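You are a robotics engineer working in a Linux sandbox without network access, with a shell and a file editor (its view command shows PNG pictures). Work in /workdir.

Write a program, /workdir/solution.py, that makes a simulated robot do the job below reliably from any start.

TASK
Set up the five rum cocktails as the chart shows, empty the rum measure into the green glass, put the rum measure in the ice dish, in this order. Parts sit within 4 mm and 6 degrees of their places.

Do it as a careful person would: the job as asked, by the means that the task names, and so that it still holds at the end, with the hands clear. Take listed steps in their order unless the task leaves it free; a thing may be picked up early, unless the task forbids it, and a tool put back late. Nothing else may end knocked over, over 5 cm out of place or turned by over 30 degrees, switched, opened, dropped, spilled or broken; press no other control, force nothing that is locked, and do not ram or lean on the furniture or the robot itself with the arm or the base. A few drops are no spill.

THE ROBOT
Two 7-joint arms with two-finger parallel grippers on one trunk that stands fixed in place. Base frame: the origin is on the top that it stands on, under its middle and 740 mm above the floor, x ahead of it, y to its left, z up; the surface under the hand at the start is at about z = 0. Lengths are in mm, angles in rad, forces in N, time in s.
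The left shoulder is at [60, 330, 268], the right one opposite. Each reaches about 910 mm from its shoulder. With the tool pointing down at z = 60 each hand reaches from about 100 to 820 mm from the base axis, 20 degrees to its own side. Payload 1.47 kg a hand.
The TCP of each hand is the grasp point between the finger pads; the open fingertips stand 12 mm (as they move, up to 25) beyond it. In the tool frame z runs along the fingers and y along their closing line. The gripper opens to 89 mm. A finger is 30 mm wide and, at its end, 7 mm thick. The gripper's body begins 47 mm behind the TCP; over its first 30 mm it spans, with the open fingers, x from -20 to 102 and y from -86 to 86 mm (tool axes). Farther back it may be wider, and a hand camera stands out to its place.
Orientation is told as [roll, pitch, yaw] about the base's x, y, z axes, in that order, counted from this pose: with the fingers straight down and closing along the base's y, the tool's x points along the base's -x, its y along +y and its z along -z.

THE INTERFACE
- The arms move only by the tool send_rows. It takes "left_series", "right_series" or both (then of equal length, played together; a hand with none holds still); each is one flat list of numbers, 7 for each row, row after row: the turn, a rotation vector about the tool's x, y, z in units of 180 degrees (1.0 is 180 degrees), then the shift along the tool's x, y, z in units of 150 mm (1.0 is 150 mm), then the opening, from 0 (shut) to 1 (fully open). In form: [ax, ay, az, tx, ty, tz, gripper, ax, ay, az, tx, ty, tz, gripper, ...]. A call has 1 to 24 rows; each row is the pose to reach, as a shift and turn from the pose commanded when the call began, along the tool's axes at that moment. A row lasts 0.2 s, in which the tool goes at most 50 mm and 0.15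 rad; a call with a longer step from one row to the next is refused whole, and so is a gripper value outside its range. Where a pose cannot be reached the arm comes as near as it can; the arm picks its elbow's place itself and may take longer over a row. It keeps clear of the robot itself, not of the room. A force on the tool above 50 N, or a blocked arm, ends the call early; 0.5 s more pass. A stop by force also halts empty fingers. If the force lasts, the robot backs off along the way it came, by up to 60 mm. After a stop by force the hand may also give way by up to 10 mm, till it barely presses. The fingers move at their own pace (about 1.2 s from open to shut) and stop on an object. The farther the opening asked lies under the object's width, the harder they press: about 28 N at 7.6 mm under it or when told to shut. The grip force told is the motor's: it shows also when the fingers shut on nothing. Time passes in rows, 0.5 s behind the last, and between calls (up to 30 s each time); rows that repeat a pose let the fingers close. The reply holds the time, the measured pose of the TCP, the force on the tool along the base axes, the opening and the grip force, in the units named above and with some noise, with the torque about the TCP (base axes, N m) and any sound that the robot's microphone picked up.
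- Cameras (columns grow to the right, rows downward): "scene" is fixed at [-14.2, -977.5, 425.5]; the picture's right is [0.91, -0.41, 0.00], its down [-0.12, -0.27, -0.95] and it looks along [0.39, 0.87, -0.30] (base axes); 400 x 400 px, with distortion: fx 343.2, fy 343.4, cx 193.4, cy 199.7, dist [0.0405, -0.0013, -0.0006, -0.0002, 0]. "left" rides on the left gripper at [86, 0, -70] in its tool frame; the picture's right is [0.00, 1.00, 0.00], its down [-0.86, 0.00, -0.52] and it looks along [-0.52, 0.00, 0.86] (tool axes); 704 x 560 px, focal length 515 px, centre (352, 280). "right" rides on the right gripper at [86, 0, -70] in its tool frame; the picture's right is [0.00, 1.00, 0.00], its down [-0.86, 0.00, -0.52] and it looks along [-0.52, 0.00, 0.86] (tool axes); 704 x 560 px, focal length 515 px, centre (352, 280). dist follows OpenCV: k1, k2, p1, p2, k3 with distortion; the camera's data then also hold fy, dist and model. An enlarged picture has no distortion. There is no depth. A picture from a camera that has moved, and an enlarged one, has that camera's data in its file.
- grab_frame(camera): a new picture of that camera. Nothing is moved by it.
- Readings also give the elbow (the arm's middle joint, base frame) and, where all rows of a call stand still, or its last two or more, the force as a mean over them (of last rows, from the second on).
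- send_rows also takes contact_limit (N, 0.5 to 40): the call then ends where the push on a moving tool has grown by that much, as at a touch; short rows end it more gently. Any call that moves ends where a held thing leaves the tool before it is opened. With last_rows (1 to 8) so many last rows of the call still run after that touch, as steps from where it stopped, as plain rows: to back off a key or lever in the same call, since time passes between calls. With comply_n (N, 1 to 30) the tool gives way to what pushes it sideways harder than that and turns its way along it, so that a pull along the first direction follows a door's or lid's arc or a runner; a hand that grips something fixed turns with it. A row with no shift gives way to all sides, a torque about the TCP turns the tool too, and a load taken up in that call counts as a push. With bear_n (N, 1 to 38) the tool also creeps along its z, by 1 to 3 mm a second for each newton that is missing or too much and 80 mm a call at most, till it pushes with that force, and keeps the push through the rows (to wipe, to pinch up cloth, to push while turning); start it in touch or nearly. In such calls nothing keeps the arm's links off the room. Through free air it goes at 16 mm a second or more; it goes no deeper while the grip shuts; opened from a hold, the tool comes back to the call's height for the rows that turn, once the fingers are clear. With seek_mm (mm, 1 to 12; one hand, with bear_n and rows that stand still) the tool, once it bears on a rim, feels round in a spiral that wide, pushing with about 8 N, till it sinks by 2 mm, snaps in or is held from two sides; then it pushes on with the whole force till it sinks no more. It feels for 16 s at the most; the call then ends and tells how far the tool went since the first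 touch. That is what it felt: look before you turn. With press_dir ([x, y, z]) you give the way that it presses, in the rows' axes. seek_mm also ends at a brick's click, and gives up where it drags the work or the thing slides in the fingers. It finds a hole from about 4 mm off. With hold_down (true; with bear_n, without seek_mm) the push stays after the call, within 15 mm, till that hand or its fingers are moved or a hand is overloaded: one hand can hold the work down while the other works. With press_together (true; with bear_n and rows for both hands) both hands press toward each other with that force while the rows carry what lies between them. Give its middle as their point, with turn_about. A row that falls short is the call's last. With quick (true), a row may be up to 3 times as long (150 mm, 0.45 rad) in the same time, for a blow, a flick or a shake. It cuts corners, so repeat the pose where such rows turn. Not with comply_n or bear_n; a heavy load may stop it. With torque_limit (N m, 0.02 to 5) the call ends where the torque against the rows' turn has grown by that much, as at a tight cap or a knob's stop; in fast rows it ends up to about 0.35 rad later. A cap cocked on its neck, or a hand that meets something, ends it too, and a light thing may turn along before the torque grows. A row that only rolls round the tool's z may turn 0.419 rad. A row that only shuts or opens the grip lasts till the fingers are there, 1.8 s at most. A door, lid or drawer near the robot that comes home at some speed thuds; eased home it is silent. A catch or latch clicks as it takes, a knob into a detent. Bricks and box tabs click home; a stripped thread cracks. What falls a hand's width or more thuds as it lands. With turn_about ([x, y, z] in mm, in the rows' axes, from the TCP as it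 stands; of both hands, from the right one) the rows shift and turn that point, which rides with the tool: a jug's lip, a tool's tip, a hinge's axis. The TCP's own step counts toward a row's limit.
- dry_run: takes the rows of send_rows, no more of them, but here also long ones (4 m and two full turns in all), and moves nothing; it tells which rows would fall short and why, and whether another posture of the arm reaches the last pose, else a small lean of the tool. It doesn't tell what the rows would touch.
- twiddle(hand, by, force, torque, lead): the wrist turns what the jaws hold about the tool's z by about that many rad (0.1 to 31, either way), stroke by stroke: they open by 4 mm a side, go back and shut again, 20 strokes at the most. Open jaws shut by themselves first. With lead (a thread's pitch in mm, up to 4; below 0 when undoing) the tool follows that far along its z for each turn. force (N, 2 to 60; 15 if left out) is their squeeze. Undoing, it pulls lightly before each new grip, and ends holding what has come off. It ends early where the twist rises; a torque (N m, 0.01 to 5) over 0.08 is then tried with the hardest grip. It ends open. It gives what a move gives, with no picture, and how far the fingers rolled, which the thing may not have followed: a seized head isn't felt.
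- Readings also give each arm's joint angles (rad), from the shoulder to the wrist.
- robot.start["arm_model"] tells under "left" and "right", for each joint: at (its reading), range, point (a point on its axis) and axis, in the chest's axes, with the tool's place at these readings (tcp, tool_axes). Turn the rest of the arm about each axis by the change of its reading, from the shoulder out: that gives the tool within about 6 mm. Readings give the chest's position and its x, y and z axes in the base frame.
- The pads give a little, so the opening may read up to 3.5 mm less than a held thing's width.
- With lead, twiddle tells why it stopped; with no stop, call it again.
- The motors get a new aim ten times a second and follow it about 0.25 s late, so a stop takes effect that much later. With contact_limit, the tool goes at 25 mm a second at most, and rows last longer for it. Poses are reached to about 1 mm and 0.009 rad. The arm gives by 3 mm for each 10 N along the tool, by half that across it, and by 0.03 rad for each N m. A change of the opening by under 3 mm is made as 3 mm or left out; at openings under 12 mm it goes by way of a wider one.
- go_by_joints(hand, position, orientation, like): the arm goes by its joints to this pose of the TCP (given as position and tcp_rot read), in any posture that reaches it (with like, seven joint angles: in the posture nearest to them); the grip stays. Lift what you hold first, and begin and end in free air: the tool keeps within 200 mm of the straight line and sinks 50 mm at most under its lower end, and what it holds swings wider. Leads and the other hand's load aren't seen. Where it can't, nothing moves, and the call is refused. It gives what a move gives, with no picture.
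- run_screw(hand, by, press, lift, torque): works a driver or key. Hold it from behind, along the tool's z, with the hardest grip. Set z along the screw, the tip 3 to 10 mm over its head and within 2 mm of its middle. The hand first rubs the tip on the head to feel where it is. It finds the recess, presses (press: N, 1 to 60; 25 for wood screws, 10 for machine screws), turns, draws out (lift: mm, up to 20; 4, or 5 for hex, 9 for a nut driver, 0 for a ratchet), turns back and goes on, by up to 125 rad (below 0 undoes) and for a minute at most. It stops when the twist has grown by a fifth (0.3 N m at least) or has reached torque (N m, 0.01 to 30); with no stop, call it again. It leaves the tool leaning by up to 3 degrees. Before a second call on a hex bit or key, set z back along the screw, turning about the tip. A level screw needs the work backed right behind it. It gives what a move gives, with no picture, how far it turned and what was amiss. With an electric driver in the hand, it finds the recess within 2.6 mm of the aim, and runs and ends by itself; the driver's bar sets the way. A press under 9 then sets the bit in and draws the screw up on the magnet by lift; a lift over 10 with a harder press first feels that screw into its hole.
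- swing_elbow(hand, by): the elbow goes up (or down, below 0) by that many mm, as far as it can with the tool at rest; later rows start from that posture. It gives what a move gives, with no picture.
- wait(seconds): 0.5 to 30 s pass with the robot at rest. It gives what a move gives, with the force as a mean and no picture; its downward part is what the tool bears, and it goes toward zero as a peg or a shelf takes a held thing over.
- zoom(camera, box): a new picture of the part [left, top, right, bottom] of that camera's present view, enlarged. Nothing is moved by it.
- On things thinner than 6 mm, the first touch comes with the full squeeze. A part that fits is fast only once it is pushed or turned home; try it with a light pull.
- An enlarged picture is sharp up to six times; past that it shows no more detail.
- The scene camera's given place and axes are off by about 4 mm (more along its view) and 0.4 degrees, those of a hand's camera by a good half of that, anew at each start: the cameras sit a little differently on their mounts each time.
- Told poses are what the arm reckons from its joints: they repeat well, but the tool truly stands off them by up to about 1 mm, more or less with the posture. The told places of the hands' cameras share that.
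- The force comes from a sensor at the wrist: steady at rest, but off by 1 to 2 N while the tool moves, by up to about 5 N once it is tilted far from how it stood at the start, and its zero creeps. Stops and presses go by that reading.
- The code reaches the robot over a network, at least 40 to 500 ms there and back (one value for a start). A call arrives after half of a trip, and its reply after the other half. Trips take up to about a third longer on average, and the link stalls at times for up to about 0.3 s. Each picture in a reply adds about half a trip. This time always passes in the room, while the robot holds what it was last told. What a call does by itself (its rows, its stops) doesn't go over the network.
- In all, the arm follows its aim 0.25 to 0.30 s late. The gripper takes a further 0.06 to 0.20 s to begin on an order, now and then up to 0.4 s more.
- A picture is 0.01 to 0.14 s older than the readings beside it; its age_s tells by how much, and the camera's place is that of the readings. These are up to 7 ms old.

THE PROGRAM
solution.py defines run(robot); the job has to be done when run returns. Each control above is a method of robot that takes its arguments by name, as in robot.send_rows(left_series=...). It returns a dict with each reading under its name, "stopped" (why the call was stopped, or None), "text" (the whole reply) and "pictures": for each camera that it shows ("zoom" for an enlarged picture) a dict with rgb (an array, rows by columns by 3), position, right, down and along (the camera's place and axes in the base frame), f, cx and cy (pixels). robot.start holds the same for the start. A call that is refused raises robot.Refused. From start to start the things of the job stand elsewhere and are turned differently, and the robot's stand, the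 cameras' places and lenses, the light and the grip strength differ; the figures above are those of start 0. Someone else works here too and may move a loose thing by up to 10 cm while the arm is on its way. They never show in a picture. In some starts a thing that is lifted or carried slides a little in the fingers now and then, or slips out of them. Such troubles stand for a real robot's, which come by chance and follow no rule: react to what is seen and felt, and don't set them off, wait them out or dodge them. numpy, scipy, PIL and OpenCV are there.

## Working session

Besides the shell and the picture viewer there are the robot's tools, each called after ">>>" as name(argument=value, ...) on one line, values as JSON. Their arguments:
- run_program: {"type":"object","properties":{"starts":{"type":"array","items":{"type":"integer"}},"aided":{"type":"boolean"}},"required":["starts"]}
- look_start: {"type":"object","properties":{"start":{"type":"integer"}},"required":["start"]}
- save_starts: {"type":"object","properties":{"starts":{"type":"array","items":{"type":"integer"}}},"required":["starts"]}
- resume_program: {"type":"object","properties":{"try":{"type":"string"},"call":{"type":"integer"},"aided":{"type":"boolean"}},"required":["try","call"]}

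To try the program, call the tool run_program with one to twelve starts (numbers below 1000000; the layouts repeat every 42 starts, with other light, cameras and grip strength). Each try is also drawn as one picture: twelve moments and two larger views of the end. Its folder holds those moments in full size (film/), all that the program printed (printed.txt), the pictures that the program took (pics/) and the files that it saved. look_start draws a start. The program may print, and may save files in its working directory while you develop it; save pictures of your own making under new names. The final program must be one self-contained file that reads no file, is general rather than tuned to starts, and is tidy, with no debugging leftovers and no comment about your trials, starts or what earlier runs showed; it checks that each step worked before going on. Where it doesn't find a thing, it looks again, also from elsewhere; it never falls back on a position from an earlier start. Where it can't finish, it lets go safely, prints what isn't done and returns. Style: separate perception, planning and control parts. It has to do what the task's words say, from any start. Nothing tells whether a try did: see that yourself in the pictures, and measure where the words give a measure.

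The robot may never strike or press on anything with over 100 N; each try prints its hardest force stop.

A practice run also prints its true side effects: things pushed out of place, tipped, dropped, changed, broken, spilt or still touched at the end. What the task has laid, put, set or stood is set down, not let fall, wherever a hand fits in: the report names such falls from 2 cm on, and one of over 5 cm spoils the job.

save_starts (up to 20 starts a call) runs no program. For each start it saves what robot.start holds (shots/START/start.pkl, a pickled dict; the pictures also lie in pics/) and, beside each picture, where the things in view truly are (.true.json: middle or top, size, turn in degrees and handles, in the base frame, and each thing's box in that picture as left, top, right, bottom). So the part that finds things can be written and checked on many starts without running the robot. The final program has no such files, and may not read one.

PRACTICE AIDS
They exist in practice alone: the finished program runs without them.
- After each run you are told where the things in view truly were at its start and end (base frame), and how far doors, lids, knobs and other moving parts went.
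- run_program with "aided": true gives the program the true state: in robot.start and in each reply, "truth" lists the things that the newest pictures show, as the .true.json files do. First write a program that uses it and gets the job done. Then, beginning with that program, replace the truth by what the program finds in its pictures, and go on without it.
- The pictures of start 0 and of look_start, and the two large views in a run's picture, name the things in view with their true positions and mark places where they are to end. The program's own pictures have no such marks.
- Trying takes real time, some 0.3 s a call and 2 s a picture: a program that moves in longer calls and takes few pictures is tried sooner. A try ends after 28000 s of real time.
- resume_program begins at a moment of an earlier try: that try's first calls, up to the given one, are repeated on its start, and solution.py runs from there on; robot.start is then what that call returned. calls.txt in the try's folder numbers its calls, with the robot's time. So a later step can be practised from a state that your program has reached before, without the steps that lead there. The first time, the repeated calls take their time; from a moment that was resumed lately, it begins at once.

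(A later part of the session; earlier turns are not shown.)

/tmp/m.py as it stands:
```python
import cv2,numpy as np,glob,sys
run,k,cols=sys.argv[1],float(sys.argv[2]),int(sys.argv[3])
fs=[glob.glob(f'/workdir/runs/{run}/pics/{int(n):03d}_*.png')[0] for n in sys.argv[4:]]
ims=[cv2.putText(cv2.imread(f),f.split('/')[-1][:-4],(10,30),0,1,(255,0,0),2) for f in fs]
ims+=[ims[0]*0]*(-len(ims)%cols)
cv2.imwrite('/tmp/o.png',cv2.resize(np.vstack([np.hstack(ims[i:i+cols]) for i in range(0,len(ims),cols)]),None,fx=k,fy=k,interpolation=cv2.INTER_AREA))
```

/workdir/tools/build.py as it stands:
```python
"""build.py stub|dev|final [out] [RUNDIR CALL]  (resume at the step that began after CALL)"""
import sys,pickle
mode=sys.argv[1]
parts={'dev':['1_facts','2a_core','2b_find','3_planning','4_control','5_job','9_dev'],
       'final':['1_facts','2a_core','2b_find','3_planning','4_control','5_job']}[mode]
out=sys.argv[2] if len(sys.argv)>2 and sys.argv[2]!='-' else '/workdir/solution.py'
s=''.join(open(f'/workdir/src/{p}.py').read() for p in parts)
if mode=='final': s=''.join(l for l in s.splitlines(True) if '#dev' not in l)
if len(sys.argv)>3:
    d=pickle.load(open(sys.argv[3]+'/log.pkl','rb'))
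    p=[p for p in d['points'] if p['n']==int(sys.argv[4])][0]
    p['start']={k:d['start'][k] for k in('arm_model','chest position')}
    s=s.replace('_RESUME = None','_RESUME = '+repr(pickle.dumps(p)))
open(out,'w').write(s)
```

>>> run_program(starts=[407,400,404,405], aided=true)

```text
start 407: the program ran to its end; ended at 334 s after 211 calls; force stops 0; side effects: none; picture: runs/056_start407/film.png
truly, at the start (base frame, mm): tasting board middle [325.0, 235.0, 11.0], turned -86.0 degrees; ice block middle [371.0, 613.0, 20.0], turned -179.0 degrees; lime wheel middle [348.0, -68.0, 27.0], turned -87.0 degrees; blue glass middle [456.0, 409.0, 41.0], turned 84.0 degrees; ice block middle [312.0, 603.0, 20.0], turned -172.0 degrees; lime wheel middle [280.0, -72.0, 27.0], turned -87.0 degrees; orange glass middle [479.0, 221.0, 41.0], turned 24.0 degrees; ice block middle [381.0, 554.0, 20.0], turned -165.0 degrees; orange wheel middle [416.0, -65.0, 33.0], turned -87.0 degrees; pineapple wedge middle [314.0, -70.0, 27.0], turned -87.0 degrees; red glass middle [484.0, 322.0, 41.0], turned 162.0 degrees; lemon wheel middle [382.0, -67.0, 30.0], turned -87.0 degrees; rum measure middle [129.0, 579.0, 28.0], turned -148.0 degrees; dish top [347.0, 579.0, 4.0], turned -170.0 degrees; garnish rack middle [348.0, -68.0, 9.0], turned -87.0 degrees; leaflet middle [584.0, -54.0, 133.0], turned -94.0 degrees
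truly, at the end (base frame, mm): tasting board middle [325.0, 235.0, 11.0], turned -86.0 degrees; green glass middle [324.0, 420.0, 54.0], turned -60.0 degrees; ice block middle [371.0, 613.0, 20.0], turned -179.0 degrees; lime wheel middle [348.0, -68.0, 27.0], turned -87.0 degrees; blue glass middle [331.0, 327.0, 54.0], turned -96.0 degrees; ice block middle [312.0, 603.0, 20.0], turned -172.0 degrees; lime wheel middle [280.0, -72.0, 27.0], turned -87.0 degrees; orange glass middle [336.0, 236.0, 54.0], turned 70.0 degrees; ice block middle [381.0, 554.0, 20.0], turned -165.0 degrees; orange wheel middle [416.0, -65.0, 33.0], turned -87.0 degrees; yellow glass middle [343.0, 144.0, 54.0], turned -85.0 degrees; pineapple wedge middle [314.0, -70.0, 27.0], turned -87.0 degrees; red glass middle [349.0, 52.0, 54.0], turned -91.0 degrees; lemon wheel middle [382.0, -67.0, 30.0], turned -87.0 degrees; rum measure middle [129.0, 579.0, 28.0], turned -148.0 degrees; dish top [347.0, 579.0, 4.0], turned -170.0 degrees
[121] Trouble: the orange glass had to be told from the red glass.
[211] All done.

start 400: the program ran to its end; ended at 297 s after 206 calls; force stops 0; side effects: none; picture: runs/056_start400/film.png
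truly, at the start (base frame, mm): tasting board middle [272.0, 28.0, 11.0], turned -93.0 degrees; green glass middle [424.0, -236.0, 41.0], turned -91.0 degrees; ice block middle [225.0, 514.0, 20.0], turned 165.0 degrees; lime wheel middle [259.0, -278.0, 27.0], turned -87.0 degrees; blue glass middle [489.0, 341.0, 41.0], turned 74.0 degrees; lime wheel middle [191.0, -281.0, 27.0], turned -87.0 degrees; orange glass middle [508.0, 14.0, 41.0], turned 3.0 degrees; ice block middle [219.0, 455.0, 20.0], turned 179.0 degrees; orange wheel middle [327.0, -274.0, 33.0], turned -87.0 degrees; yellow glass middle [452.0, -69.0, 41.0], turned -92.0 degrees; pineapple wedge middle [225.0, -279.0, 27.0], turned -87.0 degrees; red glass middle [437.0, 106.0, 41.0], turned -49.0 degrees; lemon wheel middle [293.0, -276.0, 30.0], turned -87.0 degrees; rum measure middle [388.0, 465.0, 28.0], turned -101.0 degrees; garnish rack middle [259.0, -278.0, 9.0], turned -87.0 degrees; leaflet middle [657.0, -192.0, 133.0], turned -90.0 degrees
truly, at the end (base frame, mm): tasting board middle [272.0, 28.0, 11.0], turned -93.0 degrees; green glass middle [294.0, 211.0, 54.0], turned -44.0 degrees; lime wheel middle [259.0, -278.0, 27.0], turned -87.0 degrees; blue glass middle [290.0, 118.0, 54.0], turned -17.0 degrees; lime wheel middle [191.0, -281.0, 27.0], turned -87.0 degrees; orange glass middle [284.0, 27.0, 54.0], turned 77.0 degrees; orange wheel middle [327.0, -274.0, 33.0], turned -87.0 degrees; yellow glass middle [278.0, -65.0, 54.0], turned 27.0 degrees; pineapple wedge middle [225.0, -279.0, 27.0], turned -87.0 degrees; red glass middle [273.0, -156.0, 54.0], turned 56.0 degrees; lemon wheel middle [293.0, -276.0, 30.0], turned -87.0 degrees; garnish rack middle [259.0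, -278.0, 9.0], turned -87.0 degrees; leaflet middle [657.0, -192.0, 133.0], turned -90.0 degrees
[29] Trouble MIXED ('orange', 'yellow')
[116] Trouble: the yellow glass had to be told from the orange glass.
[206] All done.

start 404: the program ran to its end; ended at 306 s after 214 calls; force stops 0; side effects: none; picture: runs/056_start404/film.png
truly, at the start (base frame, mm): tasting board middle [313.0, 122.0, 11.0], turned -90.0 degrees; green glass middle [437.0, 17.0, 41.0], turned -96.0 degrees; ice block middle [385.0, 613.0, 20.0], turned 141.0 degrees; lime wheel middle [364.0, -263.0, 27.0], turned -113.0 degrees; blue glass middle [466.0, 345.0, 41.0], turned 97.0 degrees; ice block middle [334.0, 644.0, 20.0], turned 148.0 degrees; lime wheel middle [302.0, -237.0, 27.0], turned -113.0 degrees; orange glass middle [472.0, 123.0, 41.0], turned -22.0 degrees; ice block middle [355.0, 561.0, 20.0], turned 155.0 degrees; orange wheel middle [427.0, -289.0, 33.0], turned -113.0 degrees; yellow glass middle [433.0, -91.0, 41.0], turned -121.0 degrees; pineapple wedge middle [333.0, -250.0, 27.0], turned -113.0 degrees; red glass middle [477.0, 232.0, 41.0], turned 67.0 degrees; lemon wheel middle [396.0, -276.0, 30.0], turned -113.0 degrees; rum measure middle [321.0, 439.0, 28.0], turned -150.0 degrees; dish top [344.0, 602.0, 4.0], turned 150.0 degrees
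truly, at the end (base frame, mm): tasting board middle [313.0, 122.0, 11.0], turned -90.0 degrees; green glass middle [324.0, 305.0, 54.0], turned -51.0 degrees; lime wheel middle [364.0, -263.0, 27.0], turned -113.0 degrees; blue glass middle [324.0, 214.0, 54.0], turned 22.0 degrees; lime wheel middle [302.0, -237.0, 27.0], turned -113.0 degrees; orange glass middle [325.0, 122.0, 54.0], turned -143.0 degrees; ice block middle [355.0, 561.0, 20.0], turned 155.0 degrees; orange wheel middle [427.0, -289.0, 33.0], turned -113.0 degrees; yellow glass middle [326.0, 31.0, 54.0], turned -106.0 degrees; pineapple wedge middle [333.0, -250.0, 27.0], turned -113.0 degrees; red glass middle [325.0, -62.0, 54.0], turned 172.0 degrees; lemon wheel middle [396.0, -276.0, 30.0], turned -113.0 degrees; rum measure middle [321.0, 439.0, 28.0], turned -150.0 degrees; garnish rack middle [364.0, -263.0, 9.0], turned -113.0 degrees; leaflet middle [630.0, -146.0, 133.0], turned -86.0 degrees
[29] Trouble MIXED ('orange', 'yellow')
[116] Trouble: the yellow glass had to be told from the orange glass.
[214] All done.

start 405: the program ran to its end; ended at 308 s after 208 calls; force stops 0; side effects: none; picture: runs/056_start405/film.png
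truly, at the start (base frame, mm): tasting board middle [258.0, -209.0, 11.0], turned -93.0 degrees; green glass middle [388.0, -259.0, 41.0], turned 154.0 degrees; ice block middle [212.0, 152.0, 20.0], turned 87.0 degrees; lime wheel middle [380.0, -525.0, 27.0], turned -82.0 degrees; blue glass middle [412.0, 189.0, 41.0], turned 161.0 degrees; ice block middle [206.0, 212.0, 20.0], turned 94.0 degrees; lime wheel middle [313.0, -534.0, 27.0], turned -82.0 degrees; orange glass middle [529.0, -177.0, 41.0], turned 6.0 degrees; ice block middle [152.0, 146.0, 20.0], turned 101.0 degrees; orange wheel middle [448.0, -516.0, 33.0], turned -82.0 degrees; yellow glass middle [388.0, -407.0, 41.0], turned -119.0 degrees; pineapple wedge middle [347.0, -529.0, 27.0], turned -82.0 degrees; red glass middle [440.0, -133.0, 41.0], turned 163.0 degrees; lemon wheel middle [414.0, -520.0, 30.0], turned -82.0 degrees; rum measure middle [438.0, 279.0, 28.0], turned -100.0 degrees; dish top [179.0, 179.0, 4.0], turned 96.0 degrees
truly, at the end (base frame, mm): tasting board middle [258.0, -209.0, 11.0], turned -93.0 degrees; lime wheel middle [380.0, -525.0, 27.0], turned -82.0 degrees; blue glass middle [275.0, -117.0, 54.0], turned 145.0 degrees; lime wheel middle [313.0, -534.0, 27.0], turned -82.0 degrees; orange glass middle [271.0, -209.0, 54.0], turned -129.0 degrees; orange wheel middle [448.0, -516.0, 33.0], turned -82.0 degrees; yellow glass middle [265.0, -301.0, 54.0], turned -45.0 degrees; pineapple wedge middle [347.0, -529.0, 27.0], turned -82.0 degrees; red glass middle [259.0, -392.0, 54.0], turned 87.0 degrees; lemon wheel middle [414.0, -520.0, 30.0], turned -82.0 degrees; rum measure middle [438.0, 279.0, 28.0], turned -100.0 degrees; garnish rack middle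 [380.0, -525.0, 9.0], turned -82.0 degrees; leaflet middle [600.0, -452.0, 133.0], turned -86.0 degrees
[30] Trouble MIXED ('orange', 'red')
[116] Trouble: the red glass had to be told from the orange glass.
[208] All done.
```

```bash
cd /workdir && grep -h "likeness" runs/056_start*/log.txt | sed 's/np.float64//g; s/\([0-9]\.[0-9][0-9]\)[0-9]*/\1/g'; python3 tools/build.py final; cp solution.py final_v2.py; python3 -m pyflakes solution.py 2>&1 | head; awk 'length>100' solution.py | head; grep -n "#dev\|pickle\|open(\|truth" solution.py; wc -l solution.py; diff final_v1.py solution.py
```

```text
[107]   likeness orange glass 3 {'green': (0.13), 'blue': (0.10), 'orange': (0.15), 'yellow': (0.96), 'red': (0.10)} [[0.0, 0.0, 1.0, 26.0, 0.0], [0.0, 0.0, 0.0, 37.0, 0.0], [0.0, 0.0, 1.0, 23.0, 0.0]]
[116]   likeness yellow glass 3 {'green': (0.11), 'blue': (0.11), 'orange': (0.94), 'yellow': (0.15), 'red': (0.23)} [[0.0, 0.0, 26.0, 0.0, 1.0], [0.0, 0.0, 36.0, 0.0, 2.0], [0.0, 0.0, 0.0, 0.0, 0.0]]
[107]   likeness orange glass 3 {'green': (0.14), 'blue': (0.10), 'orange': (0.14), 'yellow': (0.96), 'red': (0.10)} [[1.0, 0.0, 0.0, 26.0, 0.0], [0.0, 0.0, 0.0, 37.0, 0.0], [0.0, 0.0, 1.0, 25.0, 0.0]]
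[116]   likeness yellow glass 3 {'green': (0.10), 'blue': (0.10), 'orange': (0.96), 'yellow': (0.13), 'red': (0.15)} [[0.0, 0.0, 27.0, 0.0, 1.0], [0.0, 0.0, 37.0, 0.0, 0.0], [0.0, 0.0, 24.0, 0.0, 0.0]]
[107]   likeness orange glass 3 {'green': (0.11), 'blue': (0.11), 'orange': (0.23), 'yellow': (0.12), 'red': (0.94)} [[0.0, 0.0, 2.0, 0.0, 25.0], [0.0, 0.0, 0.0, 0.0, 38.0], [0.0, 0.0, 1.0, 0.0, 0.0]]
[116]   likeness red glass 3 {'green': (0.11), 'blue': (0.11), 'orange': (0.95), 'yellow': (0.14), 'red': (0.21)} [[0.0, 0.0, 25.0, 0.0, 1.0], [0.0, 0.0, 36.0, 0.0, 1.0], [0.0, 0.0, 10.0, 0.0, 0.0]]
[112]   likeness orange glass 3 {'green': (0.10), 'blue': (0.10), 'orange': (0.95), 'yellow': (0.18), 'red': (0.18)} [[0.0, 0.0, 25.0, 1.0, 1.0], [0.0, 0.0, 37.0, 1.0, 1.0], [0.0, 0.0, 23.0, 1.0, 1.0]]
[121]   likeness red glass 3 {'green': (0.10), 'blue': (0.10), 'orange': (0.18), 'yellow': (0.10), 'red': (0.96)} [[0.0, 0.0, 1.0, 0.0, 26.0], [0.0, 0.0, 0.0, 0.0, 38.0], [0.0, 0.0, 1.0, 0.0, 25.0]]
python3.13: No module named pyflakes
2216 solution.py
655a656,661
> def colour_likeness(views, glass):
>     """How much a glass looks like each colour, from 0 to 1; all alike if nothing shows."""
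>     votes = sum((colour_votes(view, glass) for view in views), np.ones(len(COLOURS)))
>     return dict(zip(COLOURS, np.sqrt(votes / votes.sum())))
> 
> 
1823a1830
>         self.compared = []  # the pairs of colours whose glasses have been told apart close up
1913c1920,1921
<         """Glare may have let two glasses be taken for each other from afar."""
---
>         """Glare shifts hues. If a close view shows another glass's colour, both glasses are
>         looked at from several sides, and get the colours that suit them best."""
1915,1918c1923,1938
<         shown = self.world.get(f"{COLOURS[votes.argmax()]} glass")
<         if votes.max() > 10 and shown is not glass and not (shown.served or glass.served):
<             glass.colour, shown.colour = shown.colour, glass.colour
<             raise Trouble(f"that is the {glass.name}")
---
>         other = self.world.get(f"{COLOURS[votes.argmax()]} glass")
>         pair = {glass.colour, other.colour}
>         settled = other is glass or other.served or glass.served or pair in self.compared
>         if votes.max() > 10 and not settled:
>             if self.leaning(glass, other.colour) + self.leaning(other, glass.colour) > 0:
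>                 glass.colour, other.colour = other.colour, glass.colour
>             self.compared.append(pair)
>             raise Trouble(f"the {glass.name} had to be told from the {other.name}")
> 
>     def leaning(self, glass, colour):
>         """How much more a glass looks like a colour than like the one that it is taken for."""
>         views = [view for tilt in (0.2, CAMERA_SLANT, 0.9)
>                  for view in self.look_at(glass.foot + GLASS_HEIGHT * UP, 245, tilt)
>                  if self.correct(view, glass)]
>         likeness = colour_likeness(views, glass)
>         return likeness[colour] - likeness[glass.colour]
```

>>> run_program(starts=[410,411,412,413,414,415,416,417,418,419])

```text
start 410: the program ran to its end; ended at 856 s after 491 calls; force stops 0; side effects: none; picture: runs/057_start410/film.png
truly, at the start (base frame, mm): tasting board middle [225.0, -43.0, 11.0], turned -93.0 degrees; green glass middle [380.0, -128.0, 41.0], turned -106.0 degrees; ice block middle [246.0, 394.0, 20.0], turned -108.0 degrees; lime wheel middle [313.0, -354.0, 27.0], turned -95.0 degrees; blue glass middle [426.0, 184.0, 41.0], turned 87.0 degrees; ice block middle [236.0, 335.0, 20.0], turned -101.0 degrees; lime wheel middle [245.0, -348.0, 27.0], turned -95.0 degrees; orange glass middle [402.0, -31.0, 41.0], turned 13.0 degrees; ice block middle [305.0, 385.0, 20.0], turned -94.0 degrees; orange wheel middle [381.0, -361.0, 33.0], turned -95.0 degrees; yellow glass middle [353.0, -462.0, 41.0], turned 102.0 degrees; pineapple wedge middle [279.0, -351.0, 27.0], turned -95.0 degrees; red glass middle [386.0, 99.0, 41.0], turned 74.0 degrees; lemon wheel middle [347.0, -358.0, 30.0], turned -95.0 degrees; rum measure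 middle [457.0, 307.0, 28.0], turned -118.0 degrees; dish top [271.0, 360.0, 4.0], turned -99.0 degrees
truly, at the end (base frame, mm): tasting board middle [225.0, -43.0, 11.0], turned -93.0 degrees; green glass middle [247.0, 141.0, 54.0], turned -61.0 degrees; ice block middle [241.0, 48.0, 43.0], turned 112.0 degrees; lime wheel middle [259.0, 117.0, 92.0], turned 116.0 degrees; blue glass middle [242.0, 48.0, 54.0], turned 88.0 degrees; ice block middle [238.0, -42.0, 43.0], turned -131.0 degrees; lime wheel middle [254.0, 24.0, 92.0], turned -64.0 degrees; orange glass middle [237.0, -42.0, 54.0], turned 28.0 degrees; orange wheel middle [249.0, -66.0, 92.0], turned 117.0 degrees; yellow glass middle [232.0, -135.0, 54.0], turned 178.0 degrees; pineapple wedge middle [244.0, -159.0, 93.0], turned 117.0 degrees; red glass middle [227.0, -228.0, 54.0], turned 14.0 degrees; lemon wheel middle [239.0, -252.0, 92.0], turned -63.0 degrees; rum measure middle [271.0, 360.0, 32.0], turned 18.0 degrees; dish top [271.0, 360.0, 4.0], turned -99.0 degrees
All done.

start 411: the program ran to its end; ended at 750 s after 469 calls; force stops 0; side effects: none; picture: runs/057_start411/film.png
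truly, at the start (base frame, mm): tasting board middle [219.0, -199.0, 11.0], turned -90.0 degrees; green glass middle [373.0, -215.0, 41.0], turned 41.0 degrees; lime wheel middle [398.0, -442.0, 27.0], turned -129.0 degrees; blue glass middle [445.0, -6.0, 41.0], turned 178.0 degrees; lime wheel middle [346.0, -399.0, 27.0], turned -129.0 degrees; orange glass middle [474.0, -98.0, 41.0], turned -47.0 degrees; orange wheel middle [451.0, -485.0, 33.0], turned -129.0 degrees; yellow glass middle [369.0, -614.0, 41.0], turned -2.0 degrees; pineapple wedge middle [372.0, -420.0, 27.0], turned -129.0 degrees; red glass middle [341.0, -110.0, 41.0], turned -113.0 degrees; lemon wheel middle [424.0, -463.0, 30.0], turned -129.0 degrees; rum measure middle [506.0, 116.0, 28.0], turned 43.0 degrees; recipe chart middle [663.0, 60.0, 133.0], turned -90.0 degrees; garnish rack middle [398.0, -442.0, 9.0], turned -129.0 degrees; leaflet middle [653.0, -467.0, 133.0], turned -89.0 degrees; ice dish middle [197.0, 180.0, 7.0], turned 63.0 degrees
truly, at the end (base frame, mm): tasting board middle [219.0, -199.0, 11.0], turned -90.0 degrees; green glass middle [230.0, -14.0, 54.0], turned 85.0 degrees; lime wheel middle [243.0, -37.0, 92.0], turned -60.0 degrees; blue glass middle [230.0, -107.0, 54.0], turned 147.0 degrees; lime wheel middle [244.0, -130.0, 92.0], turned -60.0 degrees; orange glass middle [230.0, -200.0, 54.0], turned 43.0 degrees; orange wheel middle [245.0, -223.0, 92.0], turned 120.0 degrees; yellow glass middle [231.0, -291.0, 54.0], turned 28.0 degrees; pineapple wedge middle [245.0, -314.0, 93.0], turned 120.0 degrees; red glass middle [231.0, -383.0, 54.0], turned -173.0 degrees; lemon wheel middle [244.0, -406.0, 92.0], turned 120.0 degrees; rum measure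 middle [196.0, 181.0, 32.0], turned -122.0 degrees; dish top [197.0, 180.0, 4.0], turned 63.0 degrees
All done.

start 412: the program ran to its end; ended at 872 s after 525 calls; force stops 0; side effects: none; picture: runs/057_start412/film.png
truly, at the start (base frame, mm): tasting board middle [292.0, -97.0, 11.0], turned 79.0 degrees; green glass middle [465.0, -158.0, 41.0], turned -127.0 degrees; ice block middle [311.0, 375.0, 20.0], turned -27.0 degrees; lime wheel middle [324.0, -458.0, 27.0], turned -102.0 degrees; blue glass middle [465.0, 85.0, 41.0], turned 161.0 degrees; lime wheel middle [258.0, -443.0, 27.0], turned -102.0 degrees; orange glass middle [447.0, 221.0, 41.0], turned -143.0 degrees; ice block middle [330.0, 433.0, 20.0], turned -13.0 degrees; orange wheel middle [391.0, -472.0, 33.0], turned -102.0 degrees; yellow glass middle [499.0, -348.0, 41.0], turned 118.0 degrees; pineapple wedge middle [291.0, -451.0, 27.0], turned -102.0 degrees; red glass middle [472.0, -28.0, 41.0], turned 1.0 degrees; lemon wheel middle [358.0, -465.0, 30.0], turned -102.0 degrees; rum measure middle [207.0, 264.0, 28.0], turned 171.0 degrees; recipe chart middle [644.0, 122.0, 133.0], turned -92.0 degrees; garnish rack middle [324.0, -458.0, 9.0], turned -102.0 degrees
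truly, at the end (base frame, mm): tasting board middle [292.0, -97.0, 11.0], turned 79.0 degrees; green glass middle [246.0, -276.0, 54.0], turned -112.0 degrees; lime wheel middle [230.0, -254.0, 92.0], turned 118.0 degrees; blue glass middle [263.0, -185.0, 54.0], turned 132.0 degrees; lime wheel middle [254.0, -160.0, 92.0], turned 109.0 degrees; orange glass middle [279.0, -94.0, 54.0], turned -158.0 degrees; orange wheel middle [270.0, -69.0, 92.0], turned 109.0 degrees; yellow glass middle [297.0, -4.0, 54.0], turned -32.0 degrees; pineapple wedge middle [288.0, 21.0, 93.0], turned 109.0 degrees; red glass middle [313.0, 85.0, 54.0], turned 15.0 degrees; lemon wheel middle [304.0, 110.0, 92.0], turned 109.0 degrees; rum measure middle [349.0, 395.0, 32.0], turned 120.0 degrees; dish top [349.0, 395.0, 4.0], turned -18.0 degrees; garnish rack middle [324.0, -458.0, 9.0], turned -102.0 degrees
Trouble: the red glass is not where it was.
Trouble: stopped in row 6 (right hand): the held thing left the tool; the commanded pose is now the measured one.
All done.

start 413: the program ran to its end; ended at 798 s after 534 calls; force stops 0; side effects: none; picture: runs/057_start413/film.png
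truly, at the start (base frame, mm): tasting board middle [261.0, -65.0, 11.0], turned -84.0 degrees; green glass middle [407.0, -182.0, 41.0], turned 161.0 degrees; lime wheel middle [371.0, -401.0, 27.0], turned -107.0 degrees; blue glass middle [477.0, 101.0, 41.0], turned -3.0 degrees; lime wheel middle [306.0, -381.0, 27.0], turned -107.0 degrees; orange glass middle [502.0, -160.0, 41.0], turned 167.0 degrees; orange wheel middle [436.0, -421.0, 33.0], turned -107.0 degrees; yellow glass middle [483.0, -292.0, 41.0], turned -7.0 degrees; pineapple wedge middle [338.0, -391.0, 27.0], turned -107.0 degrees; red glass middle [438.0, 17.0, 41.0], turned -100.0 degrees; lemon wheel middle [403.0, -411.0, 30.0], turned -107.0 degrees; rum measure middle [452.0, 334.0, 28.0], turned -154.0 degrees; garnish rack middle [371.0, -401.0, 9.0], turned -107.0 degrees; recipe chart middle [654.0, 189.0, 133.0], turned -93.0 degrees; leaflet middle [661.0, -314.0, 133.0], turned -91.0 degrees
truly, at the end (base frame, mm): tasting board middle [261.0, -65.0, 11.0], turned -84.0 degrees; green glass middle [254.0, 121.0, 54.0], turned -168.0 degrees; ice block middle [262.0, 28.0, 43.0], turned 121.0 degrees; lime wheel middle [270.0, 99.0, 92.0], turned -54.0 degrees; blue glass middle [263.0, 28.0, 54.0], turned -122.0 degrees; ice block middle [272.0, -65.0, 43.0], turned -123.0 degrees; lime wheel middle [279.0, 7.0, 92.0], turned -54.0 degrees; orange glass middle [273.0, -64.0, 54.0], turned -64.0 degrees; orange wheel middle [288.0, -85.0, 92.0], turned -54.0 degrees; yellow glass middle [285.0, -154.0, 54.0], turned -126.0 degrees; pineapple wedge middle [301.0, -175.0, 93.0], turned 126.0 degrees; red glass middle [293.0, -246.0, 54.0], turned -10.0 degrees; lemon wheel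 middle [310.0, -267.0, 92.0], turned 126.0 degrees
Trouble: the blue glass is not where it was.
All done.

start 414: the program ran to its end; ended at 819 s after 548 calls; force stops 0; side effects: none; picture: runs/057_start414/film.png
truly, at the start (base frame, mm): tasting board middle [204.0, -41.0, 11.0], turned -78.0 degrees; green glass middle [377.0, -115.0, 41.0], turned -88.0 degrees; ice block middle [252.0, 431.0, 20.0], turned 174.0 degrees; lime wheel middle [253.0, -418.0, 27.0], turned -115.0 degrees; blue glass middle [429.0, 238.0, 41.0], turned -75.0 degrees; ice block middle [192.0, 428.0, 20.0], turned -179.0 degrees; lime wheel middle [192.0, -390.0, 27.0], turned -115.0 degrees; orange glass middle [407.0, -36.0, 41.0], turned -94.0 degrees; ice block middle [255.0, 371.0, 20.0], turned -172.0 degrees; orange wheel middle [315.0, -447.0, 33.0], turned -115.0 degrees; yellow glass middle [387.0, -210.0, 41.0], turned -104.0 degrees; pineapple wedge middle [222.0, -404.0, 27.0], turned -115.0 degrees; red glass middle [364.0, 98.0, 41.0], turned 168.0 degrees; lemon wheel middle [284.0, -433.0, 30.0], turned -115.0 degrees; rum measure middle [239.0, 268.0, 28.0], turned 161.0 degrees; dish top [224.0, 399.0, 4.0], turned -177.0 degrees
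truly, at the end (base frame, mm): tasting board middle [204.0, -41.0, 11.0], turned -78.0 degrees; green glass middle [179.0, 140.0, 54.0], turned -72.0 degrees; ice block middle [199.0, 48.0, 43.0], turned 130.0 degrees; lime wheel middle [198.0, 120.0, 92.0], turned 134.0 degrees; blue glass middle [197.0, 49.0, 54.0], turned -57.0 degrees; ice block middle [217.0, -37.0, 43.0], turned 152.0 degrees; lime wheel middle [218.0, 31.0, 92.0], turned -45.0 degrees; orange glass middle [216.0, -38.0, 54.0], turned -76.0 degrees; orange wheel middle [234.0, -58.0, 92.0], turned -49.0 degrees; yellow glass middle [235.0, -129.0, 54.0], turned -119.0 degrees; pineapple wedge middle [252.0, -149.0, 93.0], turned 132.0 degrees; red glass middle [253.0, -219.0, 54.0], turned 123.0 degrees; lemon wheel middle [272.0, -239.0, 92.0], turned 132.0 degrees; rum measure middle [223.0, 399.0, 32.0], turned -153.0 degrees; dish top [224.0, 399.0, 4.0], turned -177.0 degrees; garnish rack middle [253.0, -418.0, 9.0], turned -115.0 degrees
Trouble: the green glass is not where it was.
Trouble: stopped in row 7 (right hand): the held thing left the tool; the commanded pose is now the measured one.
All done.

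start 415: the program ran to its end; ended at 857 s after 491 calls; force stops 0; side effects: none; picture: runs/057_start415/film.png
truly, at the start (base frame, mm): tasting board middle [257.0, 37.0, 11.0], turned -90.0 degrees; green glass middle [444.0, -60.0, 41.0], turned 2.0 degrees; ice block middle [377.0, 559.0, 20.0], turned -108.0 degrees; lime wheel middle [255.0, -296.0, 27.0], turned -99.0 degrees; blue glass middle [322.0, 347.0, 41.0], turned -67.0 degrees; ice block middle [367.0, 500.0, 20.0], turned -101.0 degrees; lime wheel middle [188.0, -285.0, 27.0], turned -99.0 degrees; orange glass middle [380.0, 87.0, 41.0], turned -17.0 degrees; ice block middle [436.0, 550.0, 20.0], turned -94.0 degrees; orange wheel middle [322.0, -307.0, 33.0], turned -99.0 degrees; yellow glass middle [404.0, -179.0, 41.0], turned -83.0 degrees; pineapple wedge middle [221.0, -290.0, 27.0], turned -99.0 degrees; red glass middle [484.0, 100.0, 41.0], turned 87.0 degrees; lemon wheel middle [288.0, -301.0, 30.0], turned -99.0 degrees; rum measure middle [438.0, 256.0, 28.0], turned 107.0 degrees; dish top [402.0, 525.0, 4.0], turned -99.0 degrees
truly, at the end (base frame, mm): tasting board middle [257.0, 37.0, 11.0], turned -90.0 degrees; blue glass middle [269.0, 129.0, 54.0], turned -111.0 degrees; orange glass middle [268.0, 37.0, 54.0], turned -47.0 degrees; orange wheel middle [282.0, 15.0, 92.0], turned -60.0 degrees; yellow glass middle [269.0, -55.0, 54.0], turned -83.0 degrees; pineapple wedge middle [282.0, -78.0, 93.0], turned -60.0 degrees; red glass middle [268.0, -148.0, 54.0], turned -48.0 degrees; lemon wheel middle [281.0, -171.0, 92.0], turned -60.0 degrees; rum measure middle [402.0, 525.0, 32.0], turned 139.0 degrees; dish top [402.0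, 525.0, 4.0], turned -99.0 degrees
Trouble: the green glass is not where it was.
All done.

start 416: the program ran to its end; ended at 740 s after 482 calls; force stops 0; side effects: none; picture: runs/057_start416/film.png
truly, at the start (base frame, mm): tasting board middle [230.0, 131.0, 11.0], turned -92.0 degrees; green glass middle [391.0, -6.0, 41.0], turned 40.0 degrees; ice block middle [201.0, 593.0, 20.0], turned -111.0 degrees; lime wheel middle [241.0, -264.0, 27.0], turned -86.0 degrees; blue glass middle [376.0, 370.0, 41.0], turned -52.0 degrees; ice block middle [189.0, 534.0, 20.0], turned -104.0 degrees; lime wheel middle [173.0, -269.0, 27.0], turned -86.0 degrees; orange glass middle [414.0, 110.0, 41.0], turned 32.0 degrees; ice block middle [260.0, 580.0, 20.0], turned -97.0 degrees; orange wheel middle [309.0, -259.0, 33.0], turned -86.0 degrees; yellow glass middle [397.0, -169.0, 41.0], turned -61.0 degrees; pineapple wedge middle [207.0, -267.0, 27.0], turned -86.0 degrees; red glass middle [410.0, 258.0, 41.0], turned 91.0 degrees; lemon wheel middle [275.0, -262.0, 30.0], turned -86.0 degrees; rum measure middle [439.0, 483.0, 28.0], turned 20.0 degrees; dish top [224.0, 557.0, 4.0], turned -102.0 degrees
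truly, at the end (base frame, mm): tasting board middle [230.0, 131.0, 11.0], turned -92.0 degrees; green glass middle [249.0, 315.0, 54.0], turned 40.0 degrees; red glass middle [235.0, -54.0, 54.0], turned 91.0 degrees; lemon wheel middle [248.0, -78.0, 92.0], turned -62.0 degrees; rum measure middle [224.0, 558.0, 32.0], turned 34.0 degrees; dish top [224.0, 557.0, 4.0], turned -102.0 degrees; ice dish middle [224.0, 557.0, 7.0], turned -102.0 degrees
All done.

start 417: the program ran to its end; ended at 783 s after 495 calls; force stops 0; side effects: none; picture: runs/057_start417/film.png
truly, at the start (base frame, mm): tasting board middle [272.0, 43.0, 11.0], turned -88.0 degrees; green glass middle [522.0, 2.0, 41.0], turned -54.0 degrees; ice block middle [336.0, 418.0, 20.0], turned 151.0 degrees; lime wheel middle [297.0, -358.0, 27.0], turned -72.0 degrees; blue glass middle [407.0, 263.0, 41.0], turned -169.0 degrees; ice block middle [279.0, 438.0, 20.0], turned 158.0 degrees; lime wheel middle [232.0, -378.0, 27.0], turned -72.0 degrees; orange glass middle [391.0, 55.0, 41.0], turned -5.0 degrees; ice block middle [315.0, 361.0, 20.0], turned 165.0 degrees; orange wheel middle [361.0, -337.0, 33.0], turned -72.0 degrees; yellow glass middle [440.0, -112.0, 41.0], turned 66.0 degrees; pineapple wedge middle [264.0, -368.0, 27.0], turned -72.0 degrees; red glass middle [401.0, 151.0, 41.0], turned -3.0 degrees; lemon wheel middle [329.0, -347.0, 30.0], turned -72.0 degrees; rum measure middle [426.0, 366.0, 28.0], turned 12.0 degrees; dish top [297.0, 400.0, 4.0], turned 160.0 degrees
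truly, at the end (base frame, mm): tasting board middle [272.0, 43.0, 11.0], turned -88.0 degrees; green glass middle [278.0, 227.0, 54.0], turned -159.0 degrees; lime wheel middle [293.0, 205.0, 92.0], turned 122.0 degrees; blue glass middle [281.0, 136.0, 54.0], turned -169.0 degrees; lime wheel middle [295.0, 114.0, 92.0], turned 122.0 degrees; orange glass middle [284.0, 44.0, 54.0], turned 10.0 degrees; orange wheel middle [299.0, 22.0, 92.0], turned 122.0 degrees; yellow glass middle [286.0, -49.0, 54.0], turned 171.0 degrees; pineapple wedge middle [301.0, -71.0, 93.0], turned 122.0 degrees; red glass middle [290.0, -141.0, 54.0], turned -33.0 degrees; lemon wheel middle [304.0, -163.0, 92.0], turned 122.0 degrees; rum measure middle [298.0, 399.0, 32.0], turned -2.0 degrees; dish top [297.0, 400.0, 4.0], turned 160.0 degrees
All done.

start 418: the program ran to its end; ended at 779 s after 486 calls; force stops 0; side effects: none; picture: runs/057_start418/film.png
truly, at the start (base frame, mm): tasting board middle [276.0, -86.0, 11.0], turned -91.0 degrees; green glass middle [411.0, -62.0, 41.0], turned -5.0 degrees; ice block middle [426.0, 265.0, 20.0], turned -6.0 degrees; lime wheel middle [306.0, -454.0, 27.0], turned -83.0 degrees; blue glass middle [403.0, 107.0, 41.0], turned 42.0 degrees; ice block middle [486.0, 268.0, 20.0], turned 1.0 degrees; lime wheel middle [239.0, -462.0, 27.0], turned -83.0 degrees; orange glass middle [409.0, -182.0, 41.0], turned 82.0 degrees; ice block middle [422.0, 325.0, 20.0], turned 8.0 degrees; orange wheel middle [374.0, -446.0, 33.0], turned -83.0 degrees; yellow glass middle [400.0, -331.0, 41.0], turned -79.0 degrees; pineapple wedge middle [273.0, -458.0, 27.0], turned -83.0 degrees; red glass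 middle [319.0, 230.0, 41.0], turned -161.0 degrees; lemon wheel middle [340.0, -450.0, 30.0], turned -83.0 degrees; rum measure middle [352.0, 415.0, 28.0], turned -162.0 degrees; dish top [454.0, 296.0, 4.0], turned 3.0 degrees
truly, at the end (base frame, mm): tasting board middle [276.0, -86.0, 11.0], turned -91.0 degrees; green glass middle [292.0, 97.0, 54.0], turned 25.0 degrees; ice block middle [290.0, 5.0, 43.0], turned 24.0 degrees; lime wheel middle [305.0, 74.0, 92.0], turned 119.0 degrees; blue glass middle [289.0, 6.0, 54.0], turned 57.0 degrees; ice block middle [287.0, -87.0, 43.0], turned 140.0 degrees; lime wheel middle [302.0, -17.0, 92.0], turned 119.0 degrees; orange glass middle [288.0, -87.0, 54.0], turned 82.0 degrees; orange wheel middle [300.0, -110.0, 92.0], turned 119.0 degrees; yellow glass middle [286.0, -179.0, 54.0], turned -49.0 degrees; pineapple wedge middle [299.0, -203.0, 93.0], turned -61.0 degrees; red glass middle [285.0, -271.0, 54.0], turned 139.0 degrees; lemon wheel middle [298.0, -294.0, 92.0], turned -61.0 degrees; rum measure middle [454.0, 296.0, 32.0], turned 78.0 degrees; garnish rack middle [306.0, -454.0, 9.0], turned -83.0 degrees
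All done.

start 419: the program ran to its end; ended at 734 s after 486 calls; force stops 0; side effects: none; picture: runs/057_start419/film.png
truly, at the start (base frame, mm): tasting board middle [202.0, -21.0, 11.0], turned 98.0 degrees; green glass middle [350.0, -180.0, 41.0], turned -6.0 degrees; ice block middle [244.0, 357.0, 20.0], turned -33.0 degrees; lime wheel middle [403.0, -415.0, 27.0], turned -76.0 degrees; blue glass middle [447.0, 152.0, 41.0], turned 100.0 degrees; ice block middle [299.0, 332.0, 20.0], turned -26.0 degrees; lime wheel middle [337.0, -432.0, 27.0], turned -76.0 degrees; orange glass middle [393.0, -82.0, 41.0], turned 95.0 degrees; ice block middle [269.0, 412.0, 20.0], turned -19.0 degrees; orange wheel middle [469.0, -398.0, 33.0], turned -76.0 degrees; yellow glass middle [462.0, -247.0, 41.0], turned -117.0 degrees; pineapple wedge middle [370.0, -424.0, 27.0], turned -76.0 degrees; red glass middle [400.0, 2.0, 41.0], turned -86.0 degrees; lemon wheel middle [436.0, -407.0, 30.0], turned -76.0 degrees; rum measure middle [365.0, 197.0, 28.0], turned 116.0 degrees; garnish rack middle [403.0, -415.0, 9.0], turned -76.0 degrees
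truly, at the end (base frame, mm): tasting board middle [202.0, -21.0, 11.0], turned 98.0 degrees; green glass middle [217.0, -205.0, 54.0], turned -21.0 degrees; ice block middle [192.0, -23.0, 43.0], turned -32.0 degrees; blue glass middle [203.0, -113.0, 54.0], turned -156.0 degrees; ice block middle [216.0, -204.0, 43.0], turned -82.0 degrees; lime wheel middle [186.0, -92.0, 92.0], turned 128.0 degrees; orange glass middle [191.0, -22.0, 54.0], turned 64.0 degrees; ice block middle [203.0, -111.0, 43.0], turned -56.0 degrees; orange wheel middle [175.0, -2.0, 92.0], turned 128.0 degrees; yellow glass middle [176.0, 69.0, 54.0], turned 153.0 degrees; pineapple wedge middle [160.0, 90.0, 93.0], turned 128.0 degrees; red glass middle [164.0, 161.0, 54.0], turned -56.0 degrees; lemon wheel middle [147.0, 182.0, 92.0], turned -52.0 degrees
All done.
```

```bash
cd /workdir && ls runs/057_start412/pics/*.png | sed 's/.*\///; s/.png//' | tr '\n' ' '; echo; L=$(ls runs/057_start412/pics/*.png | sed 's/.*\///; s/_.*//' | sort -n | tail -44 | head -24| tr '\n' ' '); echo $L; python3 /tmp/m.py 057_start412 0.4 6 $L
```

```text
000_left 000_right 000_scene 005_left 008_left 012_left 018_left 025_right 029_right 033_right 037_right 047_left 050_left 061_left 062_left 065_left 067_left 078_left 086_left 089_left 100_left 101_left 103_left 104_left 113_left 121_left 123_left 134_left 135_left 137_left 138_left 145_left 159_right 161_right 171_right 172_right 175_right 176_right 188_right 195_right 198_right 203_right 210_right 212_right 221_right 222_right 224_right 225_right 232_right 243_left 246_left 256_left 259_left 264_left 268_left 276_left 278_left 288_left 290_left 295_left 299_left 306_left 308_left 317_left 319_left 325_left 329_left 341_right 343_right 354_right 357_right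 363_right 371_right 373_right 384_right 386_right 396_right 404_right 406_right 417_right 419_right 428_right 437_right 439_right 450_right 453_right 461_right 469_right 471_right 483_right 485_right 492_right 501_right 503_right 523_left 533_right 535_right 545_right 546_right 553_right 557_right 558_right 560_right 561_right 568_right 572_right 
308 317 319 325 329 341 343 354 357 363 371 373 384 386 396 404 406 417 419 428 437 439 450 453
```

View /tmp/o.png

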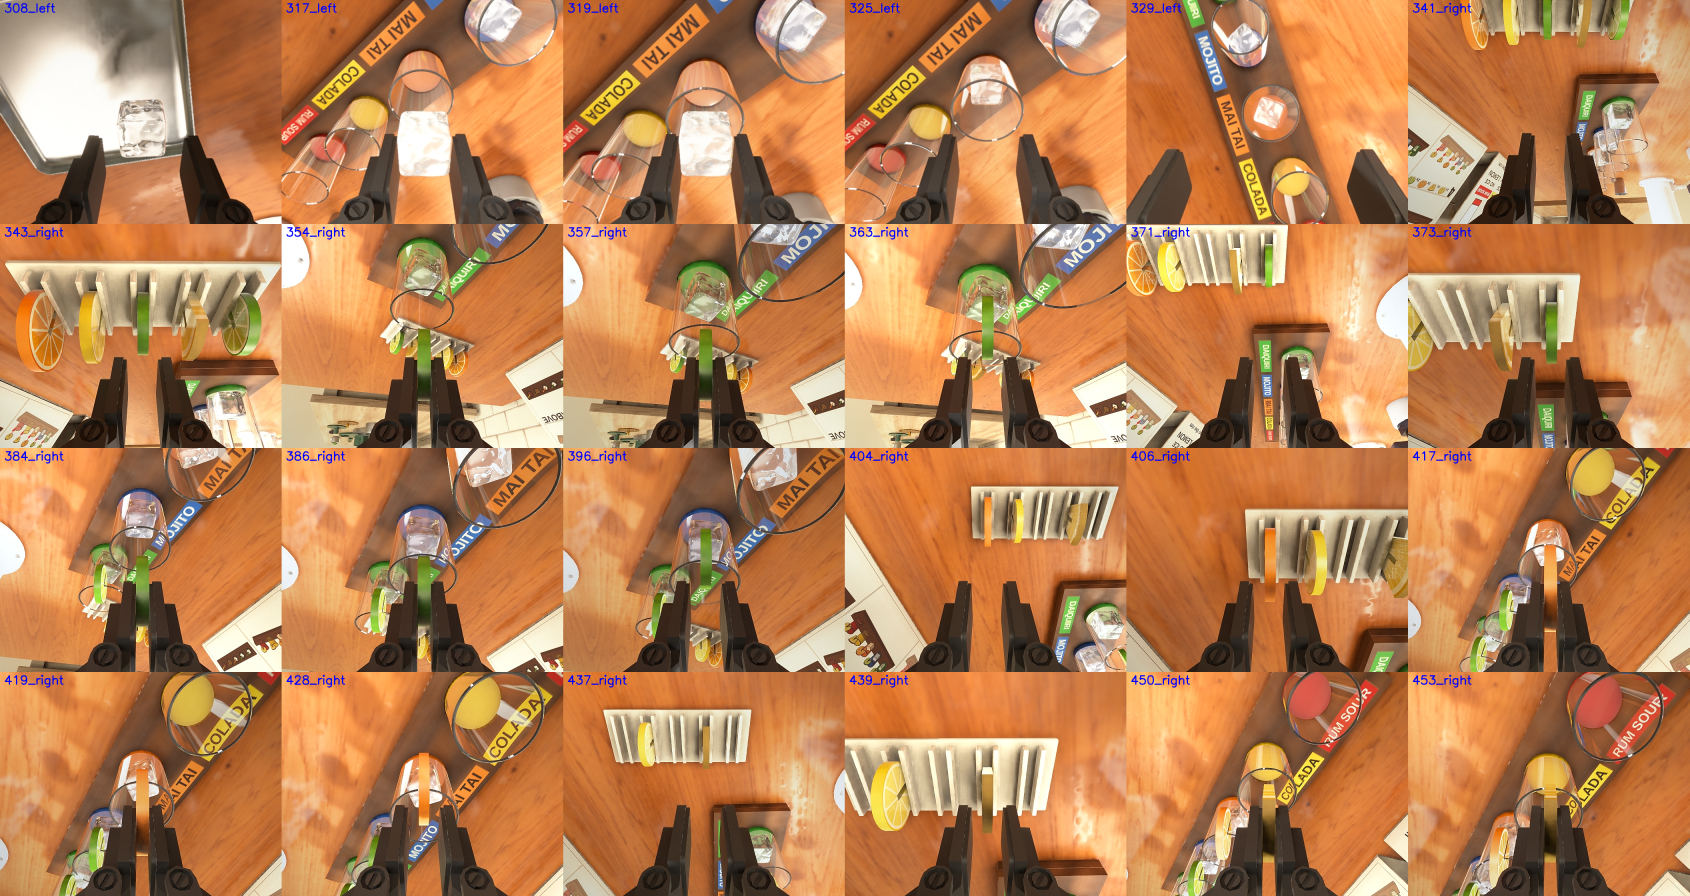

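```bash
cd /workdir && python3 /tmp/m.py 057_start412 0.5 4 501 503 523 533 535 545 546 553 557 558 560 561; sed -n '455,525p' runs/057_start412/calls.txt | tr '\n' ';'
```

```text
455 738.5 s send_rows;456 740.0 s send_rows;457 742.1 s send_rows;458 744.0 s send_rows;459 745.7 s send_rows;460 747.9 s wait;461 749.5 s send_rows;462 749.7 s dry_run;463 749.9 s dry_run;464 750.0 s dry_run;465 750.3 s dry_run;466 754.2 s send_rows;467 758.0 s go_by_joints;468 760.8 s go_by_joints;469 761.4 s dry_run;470 766.1 s send_rows;471 767.9 s swing_elbow;472 768.0 s grab_frame;473 777.0 s go_by_joints;474 779.8 s go_by_joints;475 780.1 s dry_run;476 780.7 s dry_run;477 781.1 s dry_run;478 783.4 s send_rows;479 783.8 s dry_run;480 787.1 s send_rows;481 790.4 s send_rows;482 790.6 s grab_frame;483 792.4 s send_rows;484 792.6 s grab_frame;485 794.0 s send_rows;486 797.7 s send_rows;487 799.7 s send_rows;488 801.7 s send_rows;489 804.4 s send_rows;490 805.2 s dry_run;491 809.7 s send_rows;492 814.2 s send_rows;493 814.4 s grab_frame;494 814.9 s grab_frame;495 815.2 s dry_run;496 817.1 s send_rows;497 822.0 s send_rows;498 826.9 s send_rows;499 830.6 s wait;500 835.0 s send_rows;501 835.1 s grab_frame;502 837.0 s send_rows;503 837.3 s dry_run;504 842.4 s send_rows;505 842.5 s grab_frame;506 843.0 s grab_frame;507 849.4 s send_rows;508 849.6 s grab_frame;509 849.9 s grab_frame;510 851.5 s send_rows;511 853.6 s send_rows;512 856.0 s send_rows;513 857.5 s send_rows;514 859.6 s send_rows;515 859.8 s grab_frame;516 861.6 s send_rows;517 862.4 s dry_run;518 864.3 s send_rows;519 864.5 s grab_frame;520 864.8 s dry_run;521 865.0 s dry_run;522 865.2 s dry_run;523 865.4 s dry_run;524 869.5 s send_rows;525 871.9 s go_by_joints;
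```

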